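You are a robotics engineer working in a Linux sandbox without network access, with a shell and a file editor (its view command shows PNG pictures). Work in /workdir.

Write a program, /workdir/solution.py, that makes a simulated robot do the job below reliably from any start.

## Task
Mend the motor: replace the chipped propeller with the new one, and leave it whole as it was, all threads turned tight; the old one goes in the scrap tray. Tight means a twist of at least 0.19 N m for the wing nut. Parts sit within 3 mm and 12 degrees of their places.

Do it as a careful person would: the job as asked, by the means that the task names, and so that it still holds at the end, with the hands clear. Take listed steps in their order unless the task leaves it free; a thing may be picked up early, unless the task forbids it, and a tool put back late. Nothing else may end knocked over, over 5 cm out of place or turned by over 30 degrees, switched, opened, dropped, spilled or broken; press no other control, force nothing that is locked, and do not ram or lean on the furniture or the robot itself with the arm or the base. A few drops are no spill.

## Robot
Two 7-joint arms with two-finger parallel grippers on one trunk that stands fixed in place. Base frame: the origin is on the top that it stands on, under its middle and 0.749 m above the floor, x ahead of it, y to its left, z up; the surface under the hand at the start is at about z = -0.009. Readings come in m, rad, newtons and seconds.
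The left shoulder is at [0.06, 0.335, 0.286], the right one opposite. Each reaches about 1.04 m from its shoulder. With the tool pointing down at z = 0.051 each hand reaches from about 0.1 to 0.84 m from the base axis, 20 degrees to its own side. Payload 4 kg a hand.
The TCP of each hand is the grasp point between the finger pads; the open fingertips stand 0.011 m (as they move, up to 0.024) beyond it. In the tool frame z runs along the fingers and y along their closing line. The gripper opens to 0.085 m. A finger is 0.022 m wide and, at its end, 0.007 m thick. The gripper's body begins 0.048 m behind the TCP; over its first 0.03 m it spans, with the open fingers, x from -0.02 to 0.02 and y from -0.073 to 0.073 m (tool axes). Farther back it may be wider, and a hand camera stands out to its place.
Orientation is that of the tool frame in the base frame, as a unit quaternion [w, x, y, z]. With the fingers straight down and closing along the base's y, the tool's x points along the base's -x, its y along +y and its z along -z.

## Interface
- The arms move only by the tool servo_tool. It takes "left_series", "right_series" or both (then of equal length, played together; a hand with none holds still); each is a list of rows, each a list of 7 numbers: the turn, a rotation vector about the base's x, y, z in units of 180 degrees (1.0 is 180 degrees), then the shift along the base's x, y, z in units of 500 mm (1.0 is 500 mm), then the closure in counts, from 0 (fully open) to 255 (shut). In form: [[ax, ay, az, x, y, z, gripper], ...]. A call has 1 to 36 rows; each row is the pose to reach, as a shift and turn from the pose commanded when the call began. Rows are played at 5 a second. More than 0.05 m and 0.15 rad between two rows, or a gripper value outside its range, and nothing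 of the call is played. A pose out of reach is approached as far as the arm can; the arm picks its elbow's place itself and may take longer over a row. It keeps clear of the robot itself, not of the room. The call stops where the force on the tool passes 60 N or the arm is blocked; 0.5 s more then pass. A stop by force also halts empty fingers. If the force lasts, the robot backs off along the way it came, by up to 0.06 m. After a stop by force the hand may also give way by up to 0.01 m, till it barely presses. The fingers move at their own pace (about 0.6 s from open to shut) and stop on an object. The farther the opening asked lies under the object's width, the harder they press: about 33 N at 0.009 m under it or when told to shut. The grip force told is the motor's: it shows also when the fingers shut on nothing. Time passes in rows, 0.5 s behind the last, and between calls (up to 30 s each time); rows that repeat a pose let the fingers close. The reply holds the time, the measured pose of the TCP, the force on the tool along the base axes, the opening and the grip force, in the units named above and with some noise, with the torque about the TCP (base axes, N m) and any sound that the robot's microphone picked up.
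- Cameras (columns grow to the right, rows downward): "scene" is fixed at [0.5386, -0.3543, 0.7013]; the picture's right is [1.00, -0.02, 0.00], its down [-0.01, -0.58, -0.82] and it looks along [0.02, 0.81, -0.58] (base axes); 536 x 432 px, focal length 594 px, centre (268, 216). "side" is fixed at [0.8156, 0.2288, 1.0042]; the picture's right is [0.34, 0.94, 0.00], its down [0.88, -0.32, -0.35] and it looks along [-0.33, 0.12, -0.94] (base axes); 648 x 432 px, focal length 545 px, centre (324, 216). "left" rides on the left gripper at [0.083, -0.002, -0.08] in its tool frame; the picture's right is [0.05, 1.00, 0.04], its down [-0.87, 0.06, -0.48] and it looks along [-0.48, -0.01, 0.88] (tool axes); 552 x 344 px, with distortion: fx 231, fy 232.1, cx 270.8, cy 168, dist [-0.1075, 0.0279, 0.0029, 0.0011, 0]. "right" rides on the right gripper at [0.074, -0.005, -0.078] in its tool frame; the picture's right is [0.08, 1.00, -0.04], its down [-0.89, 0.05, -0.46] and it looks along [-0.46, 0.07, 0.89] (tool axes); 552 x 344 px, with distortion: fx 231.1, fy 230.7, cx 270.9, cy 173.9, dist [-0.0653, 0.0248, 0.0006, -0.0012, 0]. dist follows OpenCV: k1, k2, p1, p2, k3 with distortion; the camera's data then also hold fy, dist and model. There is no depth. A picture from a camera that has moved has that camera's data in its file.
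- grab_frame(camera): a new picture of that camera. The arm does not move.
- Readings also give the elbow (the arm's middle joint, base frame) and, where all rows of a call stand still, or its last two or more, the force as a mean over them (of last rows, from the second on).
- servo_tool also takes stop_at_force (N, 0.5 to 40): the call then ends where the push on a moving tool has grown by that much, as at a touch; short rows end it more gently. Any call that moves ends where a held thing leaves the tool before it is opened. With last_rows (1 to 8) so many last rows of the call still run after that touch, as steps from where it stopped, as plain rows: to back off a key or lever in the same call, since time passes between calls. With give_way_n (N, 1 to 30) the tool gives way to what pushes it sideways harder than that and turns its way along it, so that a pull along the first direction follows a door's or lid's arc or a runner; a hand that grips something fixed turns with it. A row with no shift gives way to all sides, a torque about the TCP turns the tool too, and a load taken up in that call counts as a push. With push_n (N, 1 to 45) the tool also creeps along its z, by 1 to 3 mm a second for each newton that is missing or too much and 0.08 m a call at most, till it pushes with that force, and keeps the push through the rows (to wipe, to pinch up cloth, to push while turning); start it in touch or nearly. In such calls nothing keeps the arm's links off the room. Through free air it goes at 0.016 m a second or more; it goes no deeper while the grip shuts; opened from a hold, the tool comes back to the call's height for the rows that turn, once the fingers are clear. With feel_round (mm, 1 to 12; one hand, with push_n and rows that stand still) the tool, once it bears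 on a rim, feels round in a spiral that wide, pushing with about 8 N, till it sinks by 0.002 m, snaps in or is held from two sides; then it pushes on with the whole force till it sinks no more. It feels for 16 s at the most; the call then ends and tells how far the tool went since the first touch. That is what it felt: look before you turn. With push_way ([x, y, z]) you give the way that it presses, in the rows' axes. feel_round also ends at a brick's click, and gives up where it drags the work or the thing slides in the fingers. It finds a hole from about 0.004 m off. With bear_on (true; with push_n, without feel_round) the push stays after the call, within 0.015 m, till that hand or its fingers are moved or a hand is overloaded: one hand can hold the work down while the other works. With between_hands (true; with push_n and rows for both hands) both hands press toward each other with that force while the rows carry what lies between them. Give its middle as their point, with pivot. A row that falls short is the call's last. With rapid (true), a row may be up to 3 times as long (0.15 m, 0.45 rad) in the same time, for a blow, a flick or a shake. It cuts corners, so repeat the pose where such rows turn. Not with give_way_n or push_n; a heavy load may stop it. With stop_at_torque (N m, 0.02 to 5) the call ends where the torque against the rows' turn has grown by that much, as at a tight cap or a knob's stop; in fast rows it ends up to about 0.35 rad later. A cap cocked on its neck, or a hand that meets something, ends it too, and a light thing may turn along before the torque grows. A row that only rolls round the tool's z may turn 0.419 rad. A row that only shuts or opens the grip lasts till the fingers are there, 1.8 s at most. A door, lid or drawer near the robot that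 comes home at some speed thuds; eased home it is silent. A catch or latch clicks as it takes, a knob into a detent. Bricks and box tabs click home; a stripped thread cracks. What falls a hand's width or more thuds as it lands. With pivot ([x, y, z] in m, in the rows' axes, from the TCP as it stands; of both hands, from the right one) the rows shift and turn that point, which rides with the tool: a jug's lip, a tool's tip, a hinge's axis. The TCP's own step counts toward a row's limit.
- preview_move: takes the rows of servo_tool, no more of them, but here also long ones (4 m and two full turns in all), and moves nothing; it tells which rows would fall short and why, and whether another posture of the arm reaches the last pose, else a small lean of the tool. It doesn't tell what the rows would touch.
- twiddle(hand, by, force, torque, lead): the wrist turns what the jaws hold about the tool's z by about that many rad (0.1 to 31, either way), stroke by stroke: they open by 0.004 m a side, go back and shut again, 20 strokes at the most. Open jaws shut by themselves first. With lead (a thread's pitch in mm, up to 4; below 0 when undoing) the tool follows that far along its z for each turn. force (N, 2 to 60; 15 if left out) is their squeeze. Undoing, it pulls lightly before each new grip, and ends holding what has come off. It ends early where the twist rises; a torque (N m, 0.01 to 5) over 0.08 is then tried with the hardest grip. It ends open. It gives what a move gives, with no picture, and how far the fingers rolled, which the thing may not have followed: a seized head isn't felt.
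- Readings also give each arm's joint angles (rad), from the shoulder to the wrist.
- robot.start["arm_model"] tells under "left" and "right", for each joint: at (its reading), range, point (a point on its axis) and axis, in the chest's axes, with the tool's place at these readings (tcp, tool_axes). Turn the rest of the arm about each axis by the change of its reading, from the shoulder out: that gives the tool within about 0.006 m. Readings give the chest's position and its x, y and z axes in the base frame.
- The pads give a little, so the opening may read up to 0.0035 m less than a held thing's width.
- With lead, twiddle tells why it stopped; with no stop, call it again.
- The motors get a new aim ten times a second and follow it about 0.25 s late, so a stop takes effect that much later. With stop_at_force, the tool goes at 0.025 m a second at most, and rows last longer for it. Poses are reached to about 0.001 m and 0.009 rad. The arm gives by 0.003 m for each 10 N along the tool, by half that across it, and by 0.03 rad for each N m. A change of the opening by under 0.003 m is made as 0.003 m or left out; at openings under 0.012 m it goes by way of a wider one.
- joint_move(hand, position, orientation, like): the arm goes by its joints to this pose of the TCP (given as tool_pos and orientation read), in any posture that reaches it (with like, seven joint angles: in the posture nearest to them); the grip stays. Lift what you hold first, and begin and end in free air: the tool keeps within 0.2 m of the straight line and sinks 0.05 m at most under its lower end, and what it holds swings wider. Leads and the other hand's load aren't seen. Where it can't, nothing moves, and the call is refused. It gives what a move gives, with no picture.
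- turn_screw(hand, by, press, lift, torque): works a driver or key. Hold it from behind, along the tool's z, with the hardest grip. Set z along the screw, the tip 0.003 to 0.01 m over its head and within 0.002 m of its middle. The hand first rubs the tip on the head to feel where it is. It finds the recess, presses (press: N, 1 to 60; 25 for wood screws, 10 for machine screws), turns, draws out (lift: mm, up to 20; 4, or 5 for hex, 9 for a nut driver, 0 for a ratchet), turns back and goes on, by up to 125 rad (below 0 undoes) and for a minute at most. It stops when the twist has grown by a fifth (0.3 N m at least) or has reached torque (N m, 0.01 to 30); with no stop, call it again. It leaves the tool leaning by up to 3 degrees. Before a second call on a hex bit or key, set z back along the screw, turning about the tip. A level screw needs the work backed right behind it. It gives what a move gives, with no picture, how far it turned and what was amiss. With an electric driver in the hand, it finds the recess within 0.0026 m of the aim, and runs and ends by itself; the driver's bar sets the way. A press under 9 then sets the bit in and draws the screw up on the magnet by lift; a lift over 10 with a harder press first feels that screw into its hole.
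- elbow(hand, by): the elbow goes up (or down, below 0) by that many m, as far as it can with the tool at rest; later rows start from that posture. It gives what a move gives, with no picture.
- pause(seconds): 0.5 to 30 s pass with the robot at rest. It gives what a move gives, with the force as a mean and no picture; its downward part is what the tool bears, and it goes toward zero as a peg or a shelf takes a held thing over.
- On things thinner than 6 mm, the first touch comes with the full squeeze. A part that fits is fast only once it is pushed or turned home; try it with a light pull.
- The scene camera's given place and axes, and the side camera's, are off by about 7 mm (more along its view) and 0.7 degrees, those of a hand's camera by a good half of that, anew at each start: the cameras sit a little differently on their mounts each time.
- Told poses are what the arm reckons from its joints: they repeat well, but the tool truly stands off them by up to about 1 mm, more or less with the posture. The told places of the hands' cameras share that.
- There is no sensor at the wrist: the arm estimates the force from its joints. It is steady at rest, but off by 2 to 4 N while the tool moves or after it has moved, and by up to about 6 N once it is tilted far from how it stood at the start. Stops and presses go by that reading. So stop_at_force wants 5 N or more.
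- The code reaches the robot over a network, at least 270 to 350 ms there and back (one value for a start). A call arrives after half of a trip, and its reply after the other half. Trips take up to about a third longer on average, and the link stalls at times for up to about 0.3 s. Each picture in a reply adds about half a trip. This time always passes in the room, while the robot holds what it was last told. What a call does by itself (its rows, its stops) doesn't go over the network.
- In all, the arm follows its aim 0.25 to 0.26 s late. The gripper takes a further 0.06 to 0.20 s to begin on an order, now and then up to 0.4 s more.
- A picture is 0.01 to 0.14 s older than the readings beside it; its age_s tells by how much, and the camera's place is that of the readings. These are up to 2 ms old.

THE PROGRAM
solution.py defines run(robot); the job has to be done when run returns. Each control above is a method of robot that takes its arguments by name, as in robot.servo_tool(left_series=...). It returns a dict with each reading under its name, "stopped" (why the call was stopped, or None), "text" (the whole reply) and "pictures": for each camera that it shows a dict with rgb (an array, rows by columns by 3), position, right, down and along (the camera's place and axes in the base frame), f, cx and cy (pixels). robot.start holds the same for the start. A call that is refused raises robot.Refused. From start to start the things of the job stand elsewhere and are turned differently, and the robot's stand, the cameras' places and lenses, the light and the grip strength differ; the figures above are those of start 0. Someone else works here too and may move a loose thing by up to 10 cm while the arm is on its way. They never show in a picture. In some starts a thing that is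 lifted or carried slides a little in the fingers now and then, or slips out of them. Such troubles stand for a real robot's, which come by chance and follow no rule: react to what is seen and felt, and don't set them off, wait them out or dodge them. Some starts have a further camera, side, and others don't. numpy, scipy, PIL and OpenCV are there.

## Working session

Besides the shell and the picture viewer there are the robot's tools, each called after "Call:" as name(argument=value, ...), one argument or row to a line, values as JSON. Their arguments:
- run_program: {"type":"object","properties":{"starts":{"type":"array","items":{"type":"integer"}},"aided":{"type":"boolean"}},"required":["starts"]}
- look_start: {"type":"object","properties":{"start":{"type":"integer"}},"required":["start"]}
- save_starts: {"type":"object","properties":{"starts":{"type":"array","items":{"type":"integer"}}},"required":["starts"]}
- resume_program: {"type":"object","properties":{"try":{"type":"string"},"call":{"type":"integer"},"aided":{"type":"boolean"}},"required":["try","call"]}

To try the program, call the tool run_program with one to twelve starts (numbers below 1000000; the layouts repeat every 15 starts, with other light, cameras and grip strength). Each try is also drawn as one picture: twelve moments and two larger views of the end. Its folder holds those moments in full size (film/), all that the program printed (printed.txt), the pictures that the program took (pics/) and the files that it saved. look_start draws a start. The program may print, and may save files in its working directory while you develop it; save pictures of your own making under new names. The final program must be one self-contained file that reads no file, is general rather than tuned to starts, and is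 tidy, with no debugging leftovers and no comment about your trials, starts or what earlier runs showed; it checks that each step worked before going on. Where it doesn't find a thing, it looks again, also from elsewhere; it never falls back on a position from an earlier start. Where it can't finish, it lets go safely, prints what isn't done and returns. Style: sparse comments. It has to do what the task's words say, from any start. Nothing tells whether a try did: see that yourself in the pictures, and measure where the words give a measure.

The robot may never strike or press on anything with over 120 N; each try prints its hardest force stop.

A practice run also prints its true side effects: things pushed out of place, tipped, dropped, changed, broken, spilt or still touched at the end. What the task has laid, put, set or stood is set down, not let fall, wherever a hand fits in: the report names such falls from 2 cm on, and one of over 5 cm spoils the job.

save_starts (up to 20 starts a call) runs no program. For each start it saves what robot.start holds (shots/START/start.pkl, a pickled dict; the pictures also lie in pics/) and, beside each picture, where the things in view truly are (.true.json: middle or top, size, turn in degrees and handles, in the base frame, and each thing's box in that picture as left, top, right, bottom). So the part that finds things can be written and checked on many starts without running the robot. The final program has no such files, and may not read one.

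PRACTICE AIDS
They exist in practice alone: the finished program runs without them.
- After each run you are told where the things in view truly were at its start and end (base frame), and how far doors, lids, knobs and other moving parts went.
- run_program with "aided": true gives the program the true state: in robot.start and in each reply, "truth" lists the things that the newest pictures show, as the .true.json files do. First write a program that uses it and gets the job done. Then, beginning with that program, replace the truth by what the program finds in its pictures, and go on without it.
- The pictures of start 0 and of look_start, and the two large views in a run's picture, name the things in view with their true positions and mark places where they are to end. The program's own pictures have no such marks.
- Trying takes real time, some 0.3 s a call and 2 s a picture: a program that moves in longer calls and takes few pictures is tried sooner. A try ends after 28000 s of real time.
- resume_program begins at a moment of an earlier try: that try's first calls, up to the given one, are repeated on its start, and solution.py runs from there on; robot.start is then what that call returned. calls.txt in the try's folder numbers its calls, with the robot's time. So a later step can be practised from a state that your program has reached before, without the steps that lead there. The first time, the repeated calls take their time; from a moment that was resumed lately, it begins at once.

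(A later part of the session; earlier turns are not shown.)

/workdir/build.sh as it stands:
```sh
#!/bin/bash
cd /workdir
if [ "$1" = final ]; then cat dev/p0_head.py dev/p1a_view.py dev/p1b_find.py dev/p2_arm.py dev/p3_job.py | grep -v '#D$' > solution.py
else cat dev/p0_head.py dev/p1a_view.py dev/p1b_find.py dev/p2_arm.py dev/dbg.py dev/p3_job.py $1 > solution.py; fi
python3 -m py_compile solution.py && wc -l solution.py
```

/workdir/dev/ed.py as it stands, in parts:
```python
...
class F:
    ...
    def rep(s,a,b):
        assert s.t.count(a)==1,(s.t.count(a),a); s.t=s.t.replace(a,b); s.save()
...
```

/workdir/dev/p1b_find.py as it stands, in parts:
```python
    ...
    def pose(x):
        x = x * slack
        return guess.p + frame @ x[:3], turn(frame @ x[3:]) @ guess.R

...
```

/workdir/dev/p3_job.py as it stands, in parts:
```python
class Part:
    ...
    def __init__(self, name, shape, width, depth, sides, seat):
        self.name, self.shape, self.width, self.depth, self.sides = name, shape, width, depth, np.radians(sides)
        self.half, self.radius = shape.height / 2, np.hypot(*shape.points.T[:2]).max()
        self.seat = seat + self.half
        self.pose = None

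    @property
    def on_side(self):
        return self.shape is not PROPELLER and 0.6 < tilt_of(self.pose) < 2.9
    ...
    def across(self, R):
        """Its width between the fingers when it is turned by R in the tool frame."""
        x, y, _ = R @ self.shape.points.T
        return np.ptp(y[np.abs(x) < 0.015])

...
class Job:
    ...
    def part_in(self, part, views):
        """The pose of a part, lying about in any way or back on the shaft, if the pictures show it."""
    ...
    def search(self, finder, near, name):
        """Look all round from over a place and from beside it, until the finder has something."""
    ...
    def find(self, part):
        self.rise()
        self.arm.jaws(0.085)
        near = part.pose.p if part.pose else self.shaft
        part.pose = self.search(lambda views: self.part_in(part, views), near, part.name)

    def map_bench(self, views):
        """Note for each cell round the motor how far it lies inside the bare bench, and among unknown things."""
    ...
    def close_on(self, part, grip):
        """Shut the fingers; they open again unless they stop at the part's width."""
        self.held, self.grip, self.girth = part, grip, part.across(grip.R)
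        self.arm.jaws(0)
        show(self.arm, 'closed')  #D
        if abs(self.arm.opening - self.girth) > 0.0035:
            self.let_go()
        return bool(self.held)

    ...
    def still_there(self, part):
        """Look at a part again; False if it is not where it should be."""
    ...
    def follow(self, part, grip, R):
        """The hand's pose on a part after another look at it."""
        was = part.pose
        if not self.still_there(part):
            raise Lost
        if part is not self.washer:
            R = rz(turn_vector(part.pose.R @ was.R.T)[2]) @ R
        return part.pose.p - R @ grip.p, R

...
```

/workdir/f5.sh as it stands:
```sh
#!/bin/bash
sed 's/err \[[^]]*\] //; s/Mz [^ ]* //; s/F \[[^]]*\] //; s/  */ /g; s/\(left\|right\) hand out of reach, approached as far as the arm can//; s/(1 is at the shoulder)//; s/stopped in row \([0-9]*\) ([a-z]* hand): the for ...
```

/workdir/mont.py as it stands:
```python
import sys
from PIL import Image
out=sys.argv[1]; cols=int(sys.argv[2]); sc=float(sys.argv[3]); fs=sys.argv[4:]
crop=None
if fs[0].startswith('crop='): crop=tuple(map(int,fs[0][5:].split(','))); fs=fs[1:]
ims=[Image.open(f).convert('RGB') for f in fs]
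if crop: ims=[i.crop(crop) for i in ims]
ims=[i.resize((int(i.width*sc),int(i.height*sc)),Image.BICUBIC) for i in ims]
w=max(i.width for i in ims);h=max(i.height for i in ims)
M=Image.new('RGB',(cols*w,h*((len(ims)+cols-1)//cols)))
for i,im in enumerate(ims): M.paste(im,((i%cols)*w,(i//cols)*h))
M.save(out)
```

View /workdir/runs/082_start1023/film.png

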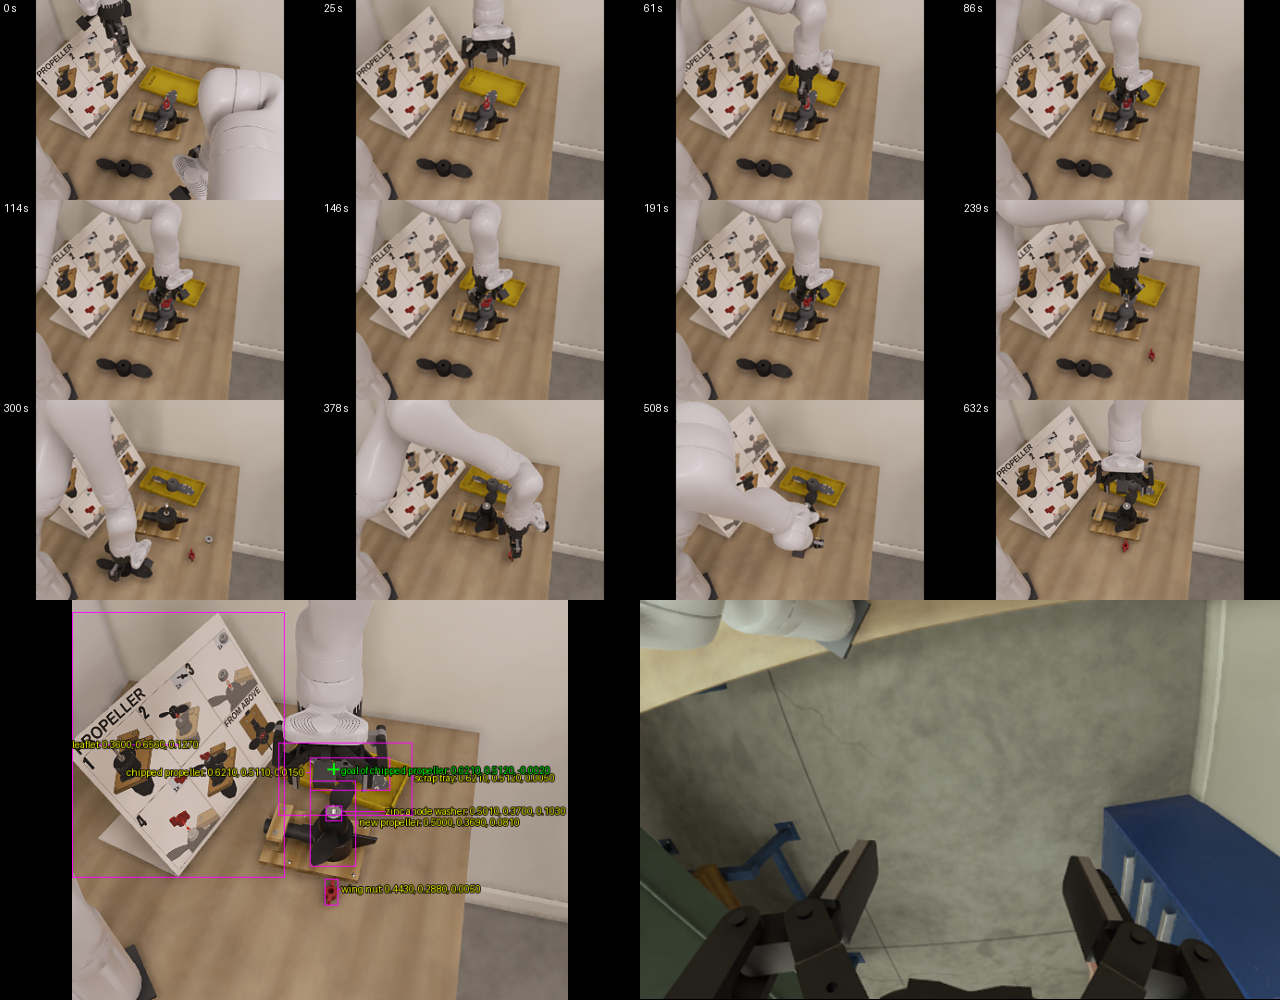

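```bash
cd /workdir && ls runs/082_start1023/pics/*.png | tail -45 | tr '\n' ' '; cd runs/082_start1023/pics && python3 /workdir/mont.py /workdir/v/m.png 3 1 $(ls *_left.png | tail -37 | head -12); cat /workdir/dev/x6.py; cat /workdir/dev/dbg.py
```

```text
runs/082_start1023/pics/190_left.png runs/082_start1023/pics/199_left.png runs/082_start1023/pics/202_left.png runs/082_start1023/pics/205_left.png runs/082_start1023/pics/207_left.png runs/082_start1023/pics/209_left.png runs/082_start1023/pics/217_left.png runs/082_start1023/pics/223_left.png runs/082_start1023/pics/226_left.png runs/082_start1023/pics/228_left.png runs/082_start1023/pics/231_left.png runs/082_start1023/pics/233_left.png runs/082_start1023/pics/239_left.png runs/082_start1023/pics/242_left.png runs/082_start1023/pics/244_left.png runs/082_start1023/pics/247_left.png runs/082_start1023/pics/249_left.png runs/082_start1023/pics/252_left.png runs/082_start1023/pics/258_left.png runs/082_start1023/pics/260_left.png runs/082_start1023/pics/262_left.png runs/082_start1023/pics/266_left.png runs/082_start1023/pics/268_left.png runs/082_start1023/pics/270_left.png runs/082_start1023/pics/277_left.png runs/082_start1023/pics/279_left.png runs/082_start1023/pics/281_left.png runs/082_start1023/pics/284_left.png runs/082_start1023/pics/287_left.png runs/082_start1023/pics/289_left.png runs/082_start1023/pics/295_left.png runs/082_start1023/pics/297_left.png runs/082_start1023/pics/299_left.png runs/082_start1023/pics/303_left.png runs/082_start1023/pics/305_left.png runs/082_start1023/pics/307_left.png runs/082_start1023/pics/313_left.png runs/082_start1023/pics/316_left.png runs/082_start1023/pics/318_left.png runs/082_start1023/pics/321_left.png runs/082_start1023/pics/323_left.png runs/082_start1023/pics/325_left.png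 runs/082_start1023/pics/332_left.png runs/082_start1023/pics/334_left.png runs/082_start1023/pics/336_left.png def run(robot):
    import glob,re
    t=robot.start['time']; best=None
    for f in glob.glob('/workdir/runs/*/state_drop*.pkl'):
        d=pickle.load(open(f,'rb'))
        if abs(d['time']-t)<0.05: best=f
    job=restore(robot,best)
    name=re.findall(r'== take (.*)',open(best.split('state_')[0]+'log.txt').read().split('STATE '+best.split('state_')[1][:-4])[0])[-1]
    part={p.name:p for p in(job.nut,job.washer,job.old,job.new)}[name]
    job.girth=part.width; job.let_go()
    try:
        job.find(part)
        if part is job.old: job.transfer(part,job.scrap,job.tray_goals())
        elif part is job.new: job.transfer(part,job.mount,job.shaft_goals(part))
        else: job.transfer(part,lambda p: job.park(p))
        print('OK',name)
    except (Failed,robot.Refused) as e: print('FAILED',e)
    job.withdraw()
import pickle
np.set_printoptions(suppress=True,linewidth=250)
_log=open('log.txt','w'); _shots=[]; _truth={}
def log(*a): print(*a,file=_log,flush=True)
def show(a,tag):
    y,l=split(a.R)
    log('  ',tag,'t=%.1f'%a.reply['time'],'p',a.p,'err',((a.p-a.aim[0])*1000).round(1),'yaw %.1f roll %.2f'%(np.degrees(y),a.roll_now()),'lean',np.degrees(l[:2]).round(1),'F',a.read('force'),'Mz',a.read('moment')[2],'open',a.opening,str(a.reply['stopped'] or '')[:130],
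      [l[:200] for l in a.reply['text'].split('\n') if not l.startswith(('left_','right_','chest','time','left joints','right joints','stopped'))] or '')
def shot(job,g):
    a=job.arm
    _truth.clear(); _truth.update({t['name']:t for t in g.get('truth') or []})
    _shots.append(dict(side=a.side,p=a.p,R=a.R,opening=a.opening,fix=job.fix,truth=g.get('truth'),bench=getattr(job,'bench',None),shaft=getattr(job,'shaft',None),time=a.reply['time']))
    pickle.dump(_shots,open('meta.pkl','wb'))
def saw(tag,name,f):
    if f is None: return log(tag,name,'#%d'%(len(_shots)-1),'None')
    t=_truth.get({'washer':'zinc anode washer'}.get(name,name))
    e='' if not t else 'ERR %s yaw %.1f tilt %s'%(((f.p-(t.get('centre') or t['top']))*1e3).round(1),np.degrees(wrap(yaw_of(f)-np.radians(t['yaw'] or 0),PI)),t.get('tilt'))
    log(tag,name,'#%d'%(len(_shots)-1),f.p.round(4),'yaw %.1f tilt %.1f score %.2f'%(np.degrees(yaw_of(f)),np.degrees(np.arccos(np.clip(f.R[2,2],-1,1))),f.score),e)


def keep(job,tag):
    def plain(v):
        if isinstance(v,Pose): return ('Pose',tuple(v))
        if isinstance(v,(Part,Arm)): return ('ref',getattr(v,'name',None) or v.side)
        return v
    d=dict(job={k:plain(v) for k,v in job.__dict__.items() if k not in('robot','arms','nut','washer','old','new','parts')},
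           parts={k:plain(getattr(job,k).pose) for k in('nut','washer','old','new')},arms=[(a.aim,a.width) for a in job.arms],model=job.robot.start['arm_model'],time=job.arm.reply['time'])
    pickle.dump(d,open('state_%s.pkl'%tag.replace(' ','_'),'wb')); log('STATE',tag,'t=%.1f'%job.arm.reply['time'],job.arm.read('joint angles'))
def restore(robot,path):
    d=pickle.load(open(path,'rb')); robot.start['arm_model']=d['model']; job=Job(robot)
    refs={getattr(v,'name',None) or v.side:v for v in [job.nut,job.washer,job.old,job.new,*job.arms]}
    def back(v):
        if isinstance(v,tuple) and isinstance(v[0],str): return Pose(*v[1]) if v[0]=='Pose' else refs[v[1]]
        return v
    for k,v in d['job'].items(): k=='obstacles' or setattr(job,k,back(v))
    for k,v in d['parts'].items(): getattr(job,k).pose=back(v)
    if hasattr(job,'inside'):
        job.free=job.inside; g=job.grid
        job.clutter=depth_in(~((job.inside>0)|(np.linalg.norm(g-job.shaft,axis=2)<0.15)|footprint(g,job.tray,0.1,0.16)|footprint(g,job.new.pose,0.13,0.06)))
    if hasattr(job,'pin'):
        job.motor=Pose(job.shaft,min((rz(job.pin),rz(job.pin+PI)),key=lambda R:job.free[job.cells(job.shaft+box((-0.04,0.04),(0.1,0.12),(0,))@R.T)].sum()))
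        job.obstacles=job.shaft+MOTOR@job.motor.R.T; log('motor yaw',np.degrees(yaw_of(job.motor)))
    job.helper=[a for a in job.arms if a is not job.arm][0]
    for a,(aim,w) in zip(job.arms,d['arms']): a.aim,a.width=aim,w
    return job
```

View /workdir/v/m.png

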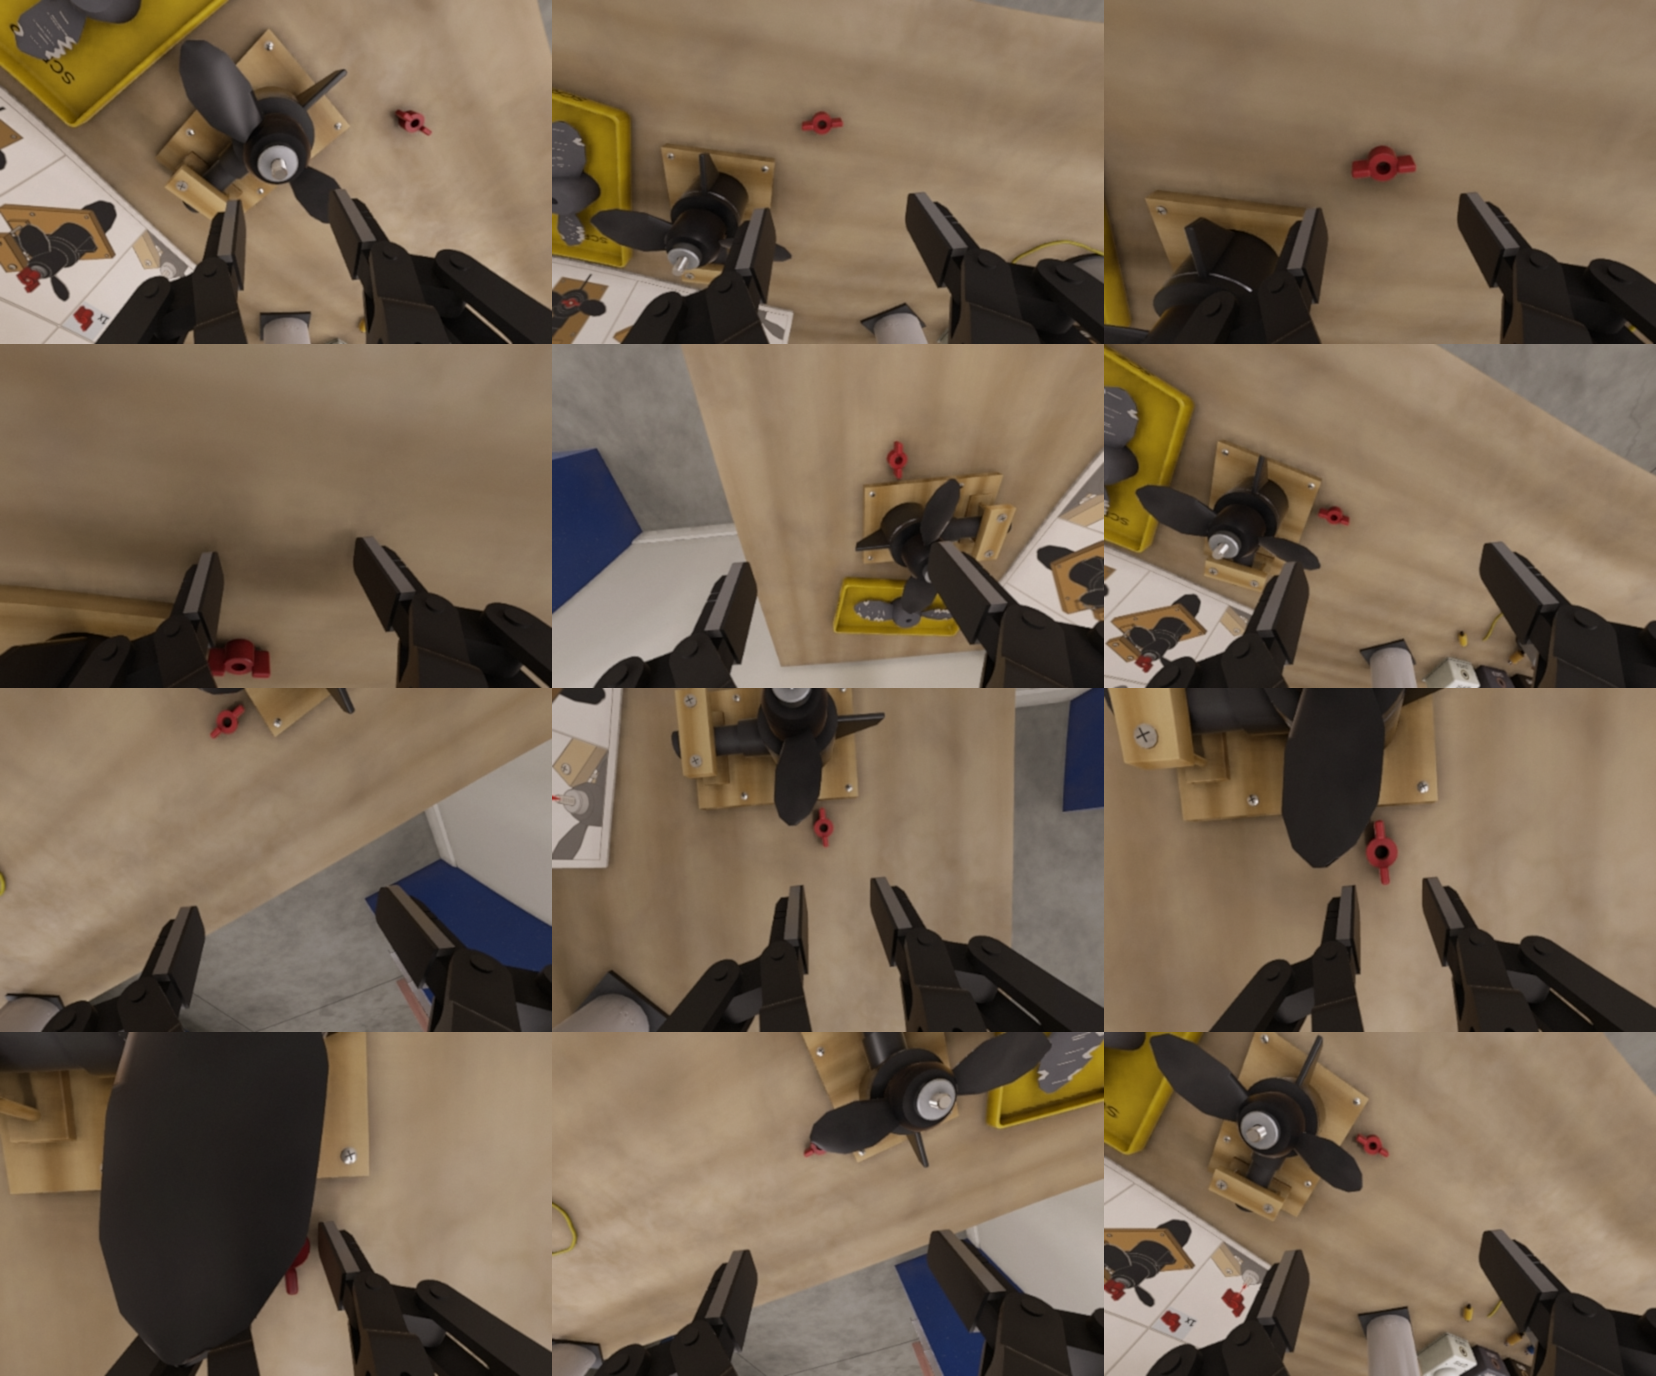

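```bash
cd /workdir/dev && cp p3_job.py p3_job.bak5 && cat ed.py && cat > _e.py <<'EOF'
from ed import F
f=F('p3_job.py')
f.rep('''        self.pose = None

    @property
    def on_side''','''        self.pose, self.stays = None, False

    @property
    def on_side''')
f.rep('''        part.pose = self.search(lambda views: self.part_in(part, views), near, part.name)
''','''        part.pose = self.search(lambda views: self.part_in(part, views), near, part.name)
        part.stays = np.linalg.norm(part.pose.p - near) < 0.004
''')
f.rep('''        """The hand's pose on a part after another look at it."""
        was = part.pose
        if not self.still_there(part):
''','''        """The hand's pose on a part after another look; one that was missed but had stayed is taken as hidden."""
        was = part.pose
        if not self.still_there(part) and not part.stays:
''')
f.rep('''        self.held, self.grip, self.girth = part, grip, part.across(grip.R)
''','''        self.held, self.grip, self.girth, part.stays = part, grip, part.across(grip.R), False
''')
EOF
python3 _e.py; cd .. && diff dev/p3_job.py dev/p3_job.bak5; ./build.sh
```

```text
import re
class F:
    def __init__(s,p): s.p='/workdir/dev/'+p; s.t=open(s.p).read()
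    def rep(s,a,b):
        assert s.t.count(a)==1,(s.t.count(a),a); s.t=s.t.replace(a,b); s.save()
    def method(s,name,new,ind='    '):
        m=re.search(r'^%sdef %s\(.*?(?=^%s[^ \n]|^[^ \n]|\Z)'%(ind,name,ind),s.t,re.S|re.M); assert m,name
        tail='\n'*(len(m.group(0))-len(m.group(0).rstrip('\n')))
        s.t=s.t[:m.start()]+(new.strip('\n')+tail if new else '')+s.t[m.end():]; s.save()
    def func(s,name,new): s.method(name,new,'')
    def save(s): open(s.p,'w').write(s.t)
8c8
<         self.pose, self.stays = None, False
---
>         self.pose = None
256d255
<         part.stays = np.linalg.norm(part.pose.p - near) < 0.004
388c387
<         self.held, self.grip, self.girth, part.stays = part, grip, part.across(grip.R), False
---
>         self.held, self.grip, self.girth = part, grip, part.across(grip.R)
427c426
<         """The hand's pose on a part after another look; one that was missed but had stayed is taken as hidden."""
---
>         """The hand's pose on a part after another look at it."""
429c428
<         if not self.still_there(part) and not part.stays:
---
>         if not self.still_there(part):
1531 solution.py
```

Call:
run_program(
  starts=[1014,1016,1019,1022,1023,1001],
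  aided=true,
)

```text
start 1014: the program ran to its end; ended at 545 s after 266 calls; force stops 0; side effects: none; picture: runs/083_start1014/film.png
truly, at the start (base frame, m): new propeller middle [0.247, 0.198, 0.012], turned 92.0 degrees; zinc anode washer middle [0.437, 0.33, 0.104], turned 47.0 degrees; wing nut middle [0.437, 0.33, 0.121], turned 86.0 degrees; chipped propeller middle [0.437, 0.33, 0.082], turned 47.0 degrees; scrap tray top [0.554, 0.49, -0.001], turned 31.0 degrees; leaflet middle [0.228, 0.601, 0.128], turned 30.0 degrees; scrap tray middle [0.554, 0.49, 0.006], turned 31.0 degrees
truly, at the end (base frame, m): new propeller middle [0.438, 0.331, 0.082], turned -133.0 degrees; zinc anode washer middle [0.437, 0.33, 0.104], turned 63.0 degrees; wing nut middle [0.437, 0.33, 0.119], turned -135.0 degrees; chipped propeller middle [0.553, 0.492, 0.016], turned 121.0 degrees; scrap tray top [0.554, 0.49, -0.001], turned 31.0 degrees; scrap tray middle [0.554, 0.49, 0.006], turned 31.0 degrees; leaflet middle [0.228, 0.601, 0.128], turned 30.0 degrees
The wing nut stands against a twist of 0.60 N m.
The propeller is replaced and the wing nut is tight.

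start 1016: the program ran to its end; ended at 640 s after 290 calls; force stops 0; side effects: none; picture: runs/083_start1016/film.png
truly, at the start (base frame, m): new propeller middle [0.158, -0.123, 0.015], turned 176.0 degrees; zinc anode washer middle [0.23, -0.372, 0.107], turned -84.0 degrees; wing nut middle [0.23, -0.372, 0.122], turned -84.0 degrees; chipped propeller middle [0.23, -0.372, 0.085], turned -84.0 degrees; scrap tray top [0.275, -0.565, 0.002], turned -93.0 degrees; leaflet middle [0.516, -0.246, 0.131], turned -80.0 degrees; yellow plug middle [0.367, 0.099, 0.006], turned -104.0 degrees; scrap tray middle [0.275, -0.565, 0.009], turned -93.0 degrees
truly, at the end (base frame, m): new propeller middle [0.23, -0.372, 0.085], turned 96.0 degrees; zinc anode washer middle [0.23, -0.373, 0.107], turned -105.0 degrees; wing nut middle [0.23, -0.372, 0.122], turned -85.0 degrees; chipped propeller middle [0.28, -0.565, 0.019], turned -3.0 degrees; scrap tray top [0.275, -0.565, 0.002], turned -93.0 degrees; scrap tray middle [0.275, -0.565, 0.009], turned -93.0 degrees; leaflet middle [0.516, -0.246, 0.131], turned -80.0 degrees
The wing nut stands against a twist of 0.71 N m.
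The propeller is replaced and the wing nut is tight.

start 1019: the program ran to its end; ended at 746 s after 364 calls; force stops 0; side effects: none; picture: runs/083_start1019/film.png
truly, at the start (base frame, m): new propeller middle [0.305, 0.239, 0.01], turned 150.0 degrees; zinc anode washer middle [0.524, 0.398, 0.101], turned 44.0 degrees; wing nut middle [0.524, 0.398, 0.117], turned 44.0 degrees; chipped propeller middle [0.524, 0.398, 0.08], turned 44.0 degrees; scrap tray top [0.664, 0.549, -0.004], turned 52.0 degrees; leaflet middle [0.288, 0.587, 0.125], turned 35.0 degrees; yellow plug middle [0.059, 0.207, 0.001], turned 65.0 degrees
truly, at the end (base frame, m): new propeller middle [0.524, 0.399, 0.08], turned -136.0 degrees; zinc anode washer middle [0.524, 0.398, 0.101], turned 10.0 degrees; wing nut middle [0.524, 0.398, 0.117], turned -137.0 degrees; chipped propeller middle [0.663, 0.55, 0.014], turned -37.0 degrees; scrap tray top [0.664, 0.549, -0.004], turned 52.0 degrees; scrap tray middle [0.664, 0.549, 0.004], turned 52.0 degrees; leaflet middle [0.288, 0.587, 0.125], turned 35.0 degrees
The washer is not where it should be; looking for it.
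The wing nut stands against a twist of 0.68 N m.
The propeller is replaced and the wing nut is tight.

start 1022: the program ran to its end; ended at 548 s after 260 calls; force stops 0; side effects: none; picture: runs/083_start1022/film.png
truly, at the start (base frame, m): new propeller middle [0.257, 0.358, 0.008], turned 137.0 degrees; zinc anode washer middle [0.467, 0.462, 0.1], turned 50.0 degrees; wing nut middle [0.467, 0.462, 0.118], turned -19.0 degrees; chipped propeller middle [0.467, 0.462, 0.078], turned 50.0 degrees; scrap tray top [0.575, 0.6, -0.005], turned 31.0 degrees; leaflet middle [0.225, 0.701, 0.124], turned 56.0 degrees; scrap tray middle [0.575, 0.6, 0.002], turned 31.0 degrees
truly, at the end (base frame, m): new propeller middle [0.467, 0.462, 0.078], turned -130.0 degrees; zinc anode washer middle [0.467, 0.462, 0.1], turned 66.0 degrees; wing nut middle [0.467, 0.462, 0.115], turned -131.0 degrees; chipped propeller middle [0.574, 0.6, 0.012], turned 121.0 degrees; scrap tray top [0.575, 0.6, -0.005], turned 31.0 degrees; scrap tray middle [0.575, 0.6, 0.002], turned 31.0 degrees; leaflet middle [0.225, 0.701, 0.124], turned 56.0 degrees
The wing nut stands against a twist of 0.67 N m.
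The propeller is replaced and the wing nut is tight.

start 1023: the program ran to its end; ended at 643 s after 322 calls; force stops 0; side effects: none; picture: runs/083_start1023/film.png
truly, at the start (base frame, m): new propeller middle [0.281, 0.29, 0.011], turned -41.0 degrees; zinc anode washer middle [0.5, 0.37, 0.103], turned 44.0 degrees; wing nut middle [0.5, 0.37, 0.118], turned 44.0 degrees; chipped propeller middle [0.5, 0.37, 0.081], turned 44.0 degrees; scrap tray top [0.621, 0.512, -0.002], turned 33.0 degrees; leaflet middle [0.36, 0.656, 0.127], turned 31.0 degrees; scrap tray middle [0.621, 0.512, 0.005], turned 33.0 degrees; yellow plug middle [0.066, 0.166, 0.002], turned 86.0 degrees
truly, at the end (base frame, m): new propeller middle [0.5, 0.37, 0.081], turned 45.0 degrees; zinc anode washer middle [0.501, 0.37, 0.103], turned 42.0 degrees; wing nut middle [0.5, 0.37, 0.118], turned -137.0 degrees; chipped propeller middle [0.621, 0.512, 0.015], turned 123.0 degrees; scrap tray top [0.622, 0.512, -0.002], turned 33.0 degrees; scrap tray middle [0.622, 0.512, 0.005], turned 33.0 degrees; leaflet middle [0.36, 0.656, 0.127], turned 31.0 degrees
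The wing nut is not where it should be; looking for it.
The wing nut stands against a twist of 0.85 N m.
The propeller is replaced and the wing nut is tight.

start 1001: the program ran to its end; ended at 764 s after 338 calls; force stops 0; side effects: none; picture: runs/083_start1001/film.png
truly, at the start (base frame, m): new propeller middle [0.158, -0.123, 0.015], turned 176.0 degrees; zinc anode washer middle [0.23, -0.372, 0.107], turned -84.0 degrees; wing nut middle [0.23, -0.372, 0.122], turned -84.0 degrees; chipped propeller middle [0.23, -0.372, 0.085], turned -84.0 degrees; scrap tray top [0.275, -0.565, 0.002], turned -93.0 degrees; leaflet middle [0.516, -0.246, 0.131], turned -80.0 degrees; scrap tray middle [0.275, -0.565, 0.009], turned -93.0 degrees; yellow plug middle [0.367, 0.099, 0.006], turned -104.0 degrees
truly, at the end (base frame, m): new propeller middle [0.23, -0.372, 0.085], turned 96.0 degrees; zinc anode washer middle [0.23, -0.372, 0.107], turned -137.0 degrees; wing nut middle [0.23, -0.372, 0.122], turned -85.0 degrees; chipped propeller middle [0.28, -0.564, 0.019], turned -3.0 degrees; scrap tray top [0.275, -0.565, 0.002], turned -93.0 degrees; scrap tray middle [0.275, -0.565, 0.009], turned -93.0 degrees; leaflet middle [0.518, -0.246, 0.131], turned -80.0 degrees
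The chipped propeller is not where it should be; looking for it.
The washer is not where it should be; looking for it.
The wing nut stands against a twist of 0.75 N m.
The propeller is replaced and the wing nut is tight.
```

```bash
cd /workdir && cat leaf.py; python3 leaf.py 083; grep -n "STATE drop" -B8 -A30 runs/083_start1023/log.txt | cut -d- -f2- | ./f5.sh 170 | head -70
```

```text
import pickle,sys,glob
for d in sorted(glob.glob('runs/'+sys.argv[1]+'*')):
    last={}
    for i,s in enumerate(pickle.load(open(f'{d}/meta.pkl','rb'))):
        for t in s['truth'] or []:
            if t['name'] in('leaflet','scrap tray','yellow plug') and 'centre' in t:
                c=(t['centre'],t['yaw']); o=last.setdefault(t['name'],c)
                if max(abs(a-b) for a,b in zip(c[0],o[0]))>0.002: print(d,i,round(s['time'],1),t['name'],o,'->',c); last[t['name']]=c
runs/083_start1001 47 473.0 leaflet ([0.516, -0.246, 0.131], -80.0) -> ([0.518, -0.246, 0.131], -80.0)
== take wing nut
 go t=358.0 p [0.5008 0.2104 0.1765] yaw 150.0 roll -0.26 lean [0. 0.] open 0.068 
again wing nut #41 [0.5003 0.2102 0.005 ] yaw 60.1 tilt 0.0 score 0.77 ERR [ 0.3 0.2 -0. ] yaw 0.1 tilt 0
 reach t=363.4 p [0.5 0.2101 0.0769] yaw 150.0 roll -0.26 lean [0. 0.1] open 0.068 
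again wing nut #42 [0.5 0.2102 0.005 ] yaw 59.9 tilt 0.0 score 0.77 ERR [ 0. 0.2 -0. ] yaw -0.1 tilt 0
 reach t=367.2 p [0.5 0.2101 0.0219] yaw 150.0 roll -0.26 lean [0. 0.1] open 0.068 
again wing nut #43 [0.4995 0.2094 0.005 ] yaw 59.9 tilt 0.0 score 0.00 ERR [ 91.5 -21.6 -0. ] yaw -4.1 tilt 0
 go t=369.6 p [0.5003 0.2096 0.1169] yaw 150.0 roll -0.26 lean [0. 0.] open 0.068 
0.213 0.838 0.454]
 go t=371.4 p [0.5003 0.2095 0.1766] yaw 150.0 roll -0.26 lean [0. 0.] open 0.068 
part_in wing nut #46 [0.4072 0.2318 0.005 ] yaw 63.7 tilt 0.0 score 0.76 ERR [-0.8 0.8 -0. ] yaw -0.3 tilt 0
part_in wing nut #46 [ 0.4062 0.233 -0.0018] yaw 64.7 tilt 168.6 score 0.53 ERR [-1.8 2. -6.8] yaw 0.7 tilt 0
== take wing nut
 go t=399.2 p [0.372 0.2494 0.1758] yaw 153.7 roll -0.21 lean [ -8.2 -16.2] open 0.068 
again wing nut #47 [0.4077 0.2315 0.005 ] yaw 64.4 tilt 0.0 score 0.72 ERR [-0.3 0.5 -0. ] yaw 0.4 tilt 0
 reach t=404.9 p [0.3874 0.241 0.0728] yaw 154.1 roll -0.18 lean [ -8.1 -16.1] open 0.068 
again wing nut #48 [0.4072 0.2316 0.005 ] yaw 63.9 tilt 0.0 score 0.74 ERR [-0.8 0.6 -0. ] yaw -0.1 tilt 0
 reach t=408.5 p [0.4022 0.2337 0.0217] yaw 154.0 roll -0.18 lean [ -8.1 -16.1] open 0.068 
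again wing nut #49 [0.4074 0.2313 0.005 ] yaw 63.9 tilt 0.0 score 0.76 ERR [-0.6 0.3 -0. ] yaw -0.1 tilt 0
 eased t=414.1 p [0.4023 0.2341 0.0203] yaw 153.7 roll -0.18 lean [ -8.1 -16.1] open 0.044 
 closed t=415.8 p [0.4025 0.2343 0.0206] yaw 153.7 roll -0.18 lean [ -8.1 -16.1] open 0.044 
 go t=417.2 p [0.3991 0.2368 0.0317] yaw 153.7 roll -0.19 lean [ -8.1 -16.1] open 0.044 
 go t=419.7 p [0.3727 0.2509 0.122 ] yaw 153.7 roll -0.21 lean [ -7.7 -16.1] open 0.044 
 go t=421.5 p [0.3731 0.251 0.1762] yaw 153.7 roll -0.21 lean [ -7.7 -16.1] open 0.044 
 go t=424.1 p [0.4973 0.2149 0.1757] yaw 120.2 roll -0.79 lean [-15.6 -9.1] open 0.044 
spot [ 0.5 0.21 -0.006] clear 0.07905694150420949 valid 0.8842975206611571 0.0
 go t=427.1 p [0.4969 0.2153 0.0559] yaw 120.2 roll -0.79 lean [-15.6 -9.1] open 0.044 
regard wing nut #51 [0.4996 0.2107 0.0395] yaw 30.4 tilt 0.0 score 0.82 ERR [-0.4 0.7 -0.5] yaw 0.4 tilt 0
 shift [ 0. -0. 0.3] turn [ 0.1 -0. -0.2] 
 go t=428.9 p [0.4971 0.2153 0.0513] yaw 119.7 roll -0.79 lean [-15.5 -8.8] open 0.044 
 go t=432.8 p [0.4975 0.2151 0.0207] yaw 119.7 roll -0.79 lean [-15.7 -8.9] open 0.044 TOUCH 15
 go t=436.5 p [0.4971 0.2153 0.177 ] yaw 119.8 roll -0.79 lean [-15.7 -8.9] open 0.0601 
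 go t=438.6 p [0.4999 0.2103 0.1766] yaw 119.8 roll -0.78 lean [-0.3 0. ] open 0.068 
again wing nut #52 [0.5003 0.2103 0.005 ] yaw 29.8 tilt 0.0 score 0.78 ERR [ 0.3 0.3 -0. ] yaw -0.2 tilt 0
 reach t=444.0 p [0.4996 0.2107 0.0767] yaw 119.8 roll -0.78 lean [-0.3 0. ] open 0.068 
again wing nut #53 [0.5002 0.2106 0.005 ] yaw 29.8 tilt 0.0 score 0.78 ERR [ 0.2 0.6 -0. ] yaw -0.2 tilt 0
 reach t=447.8 p [0.4998 0.2118 0.0217] yaw 119.8 roll -0.79 lean [-0.3 0. ] open 0.068 
again wing nut #54 [0.5 0.2106 0.005 ] yaw 30.0 tilt 0.0 score 0.73 ERR [-0. 0.6 -0. ] yaw 0.0 tilt 0
 eased t=451.2 p [0.5001 0.2101 0.0218] yaw 119.8 roll -0.78 lean [-0.3 -0.1] open 0.044 
```

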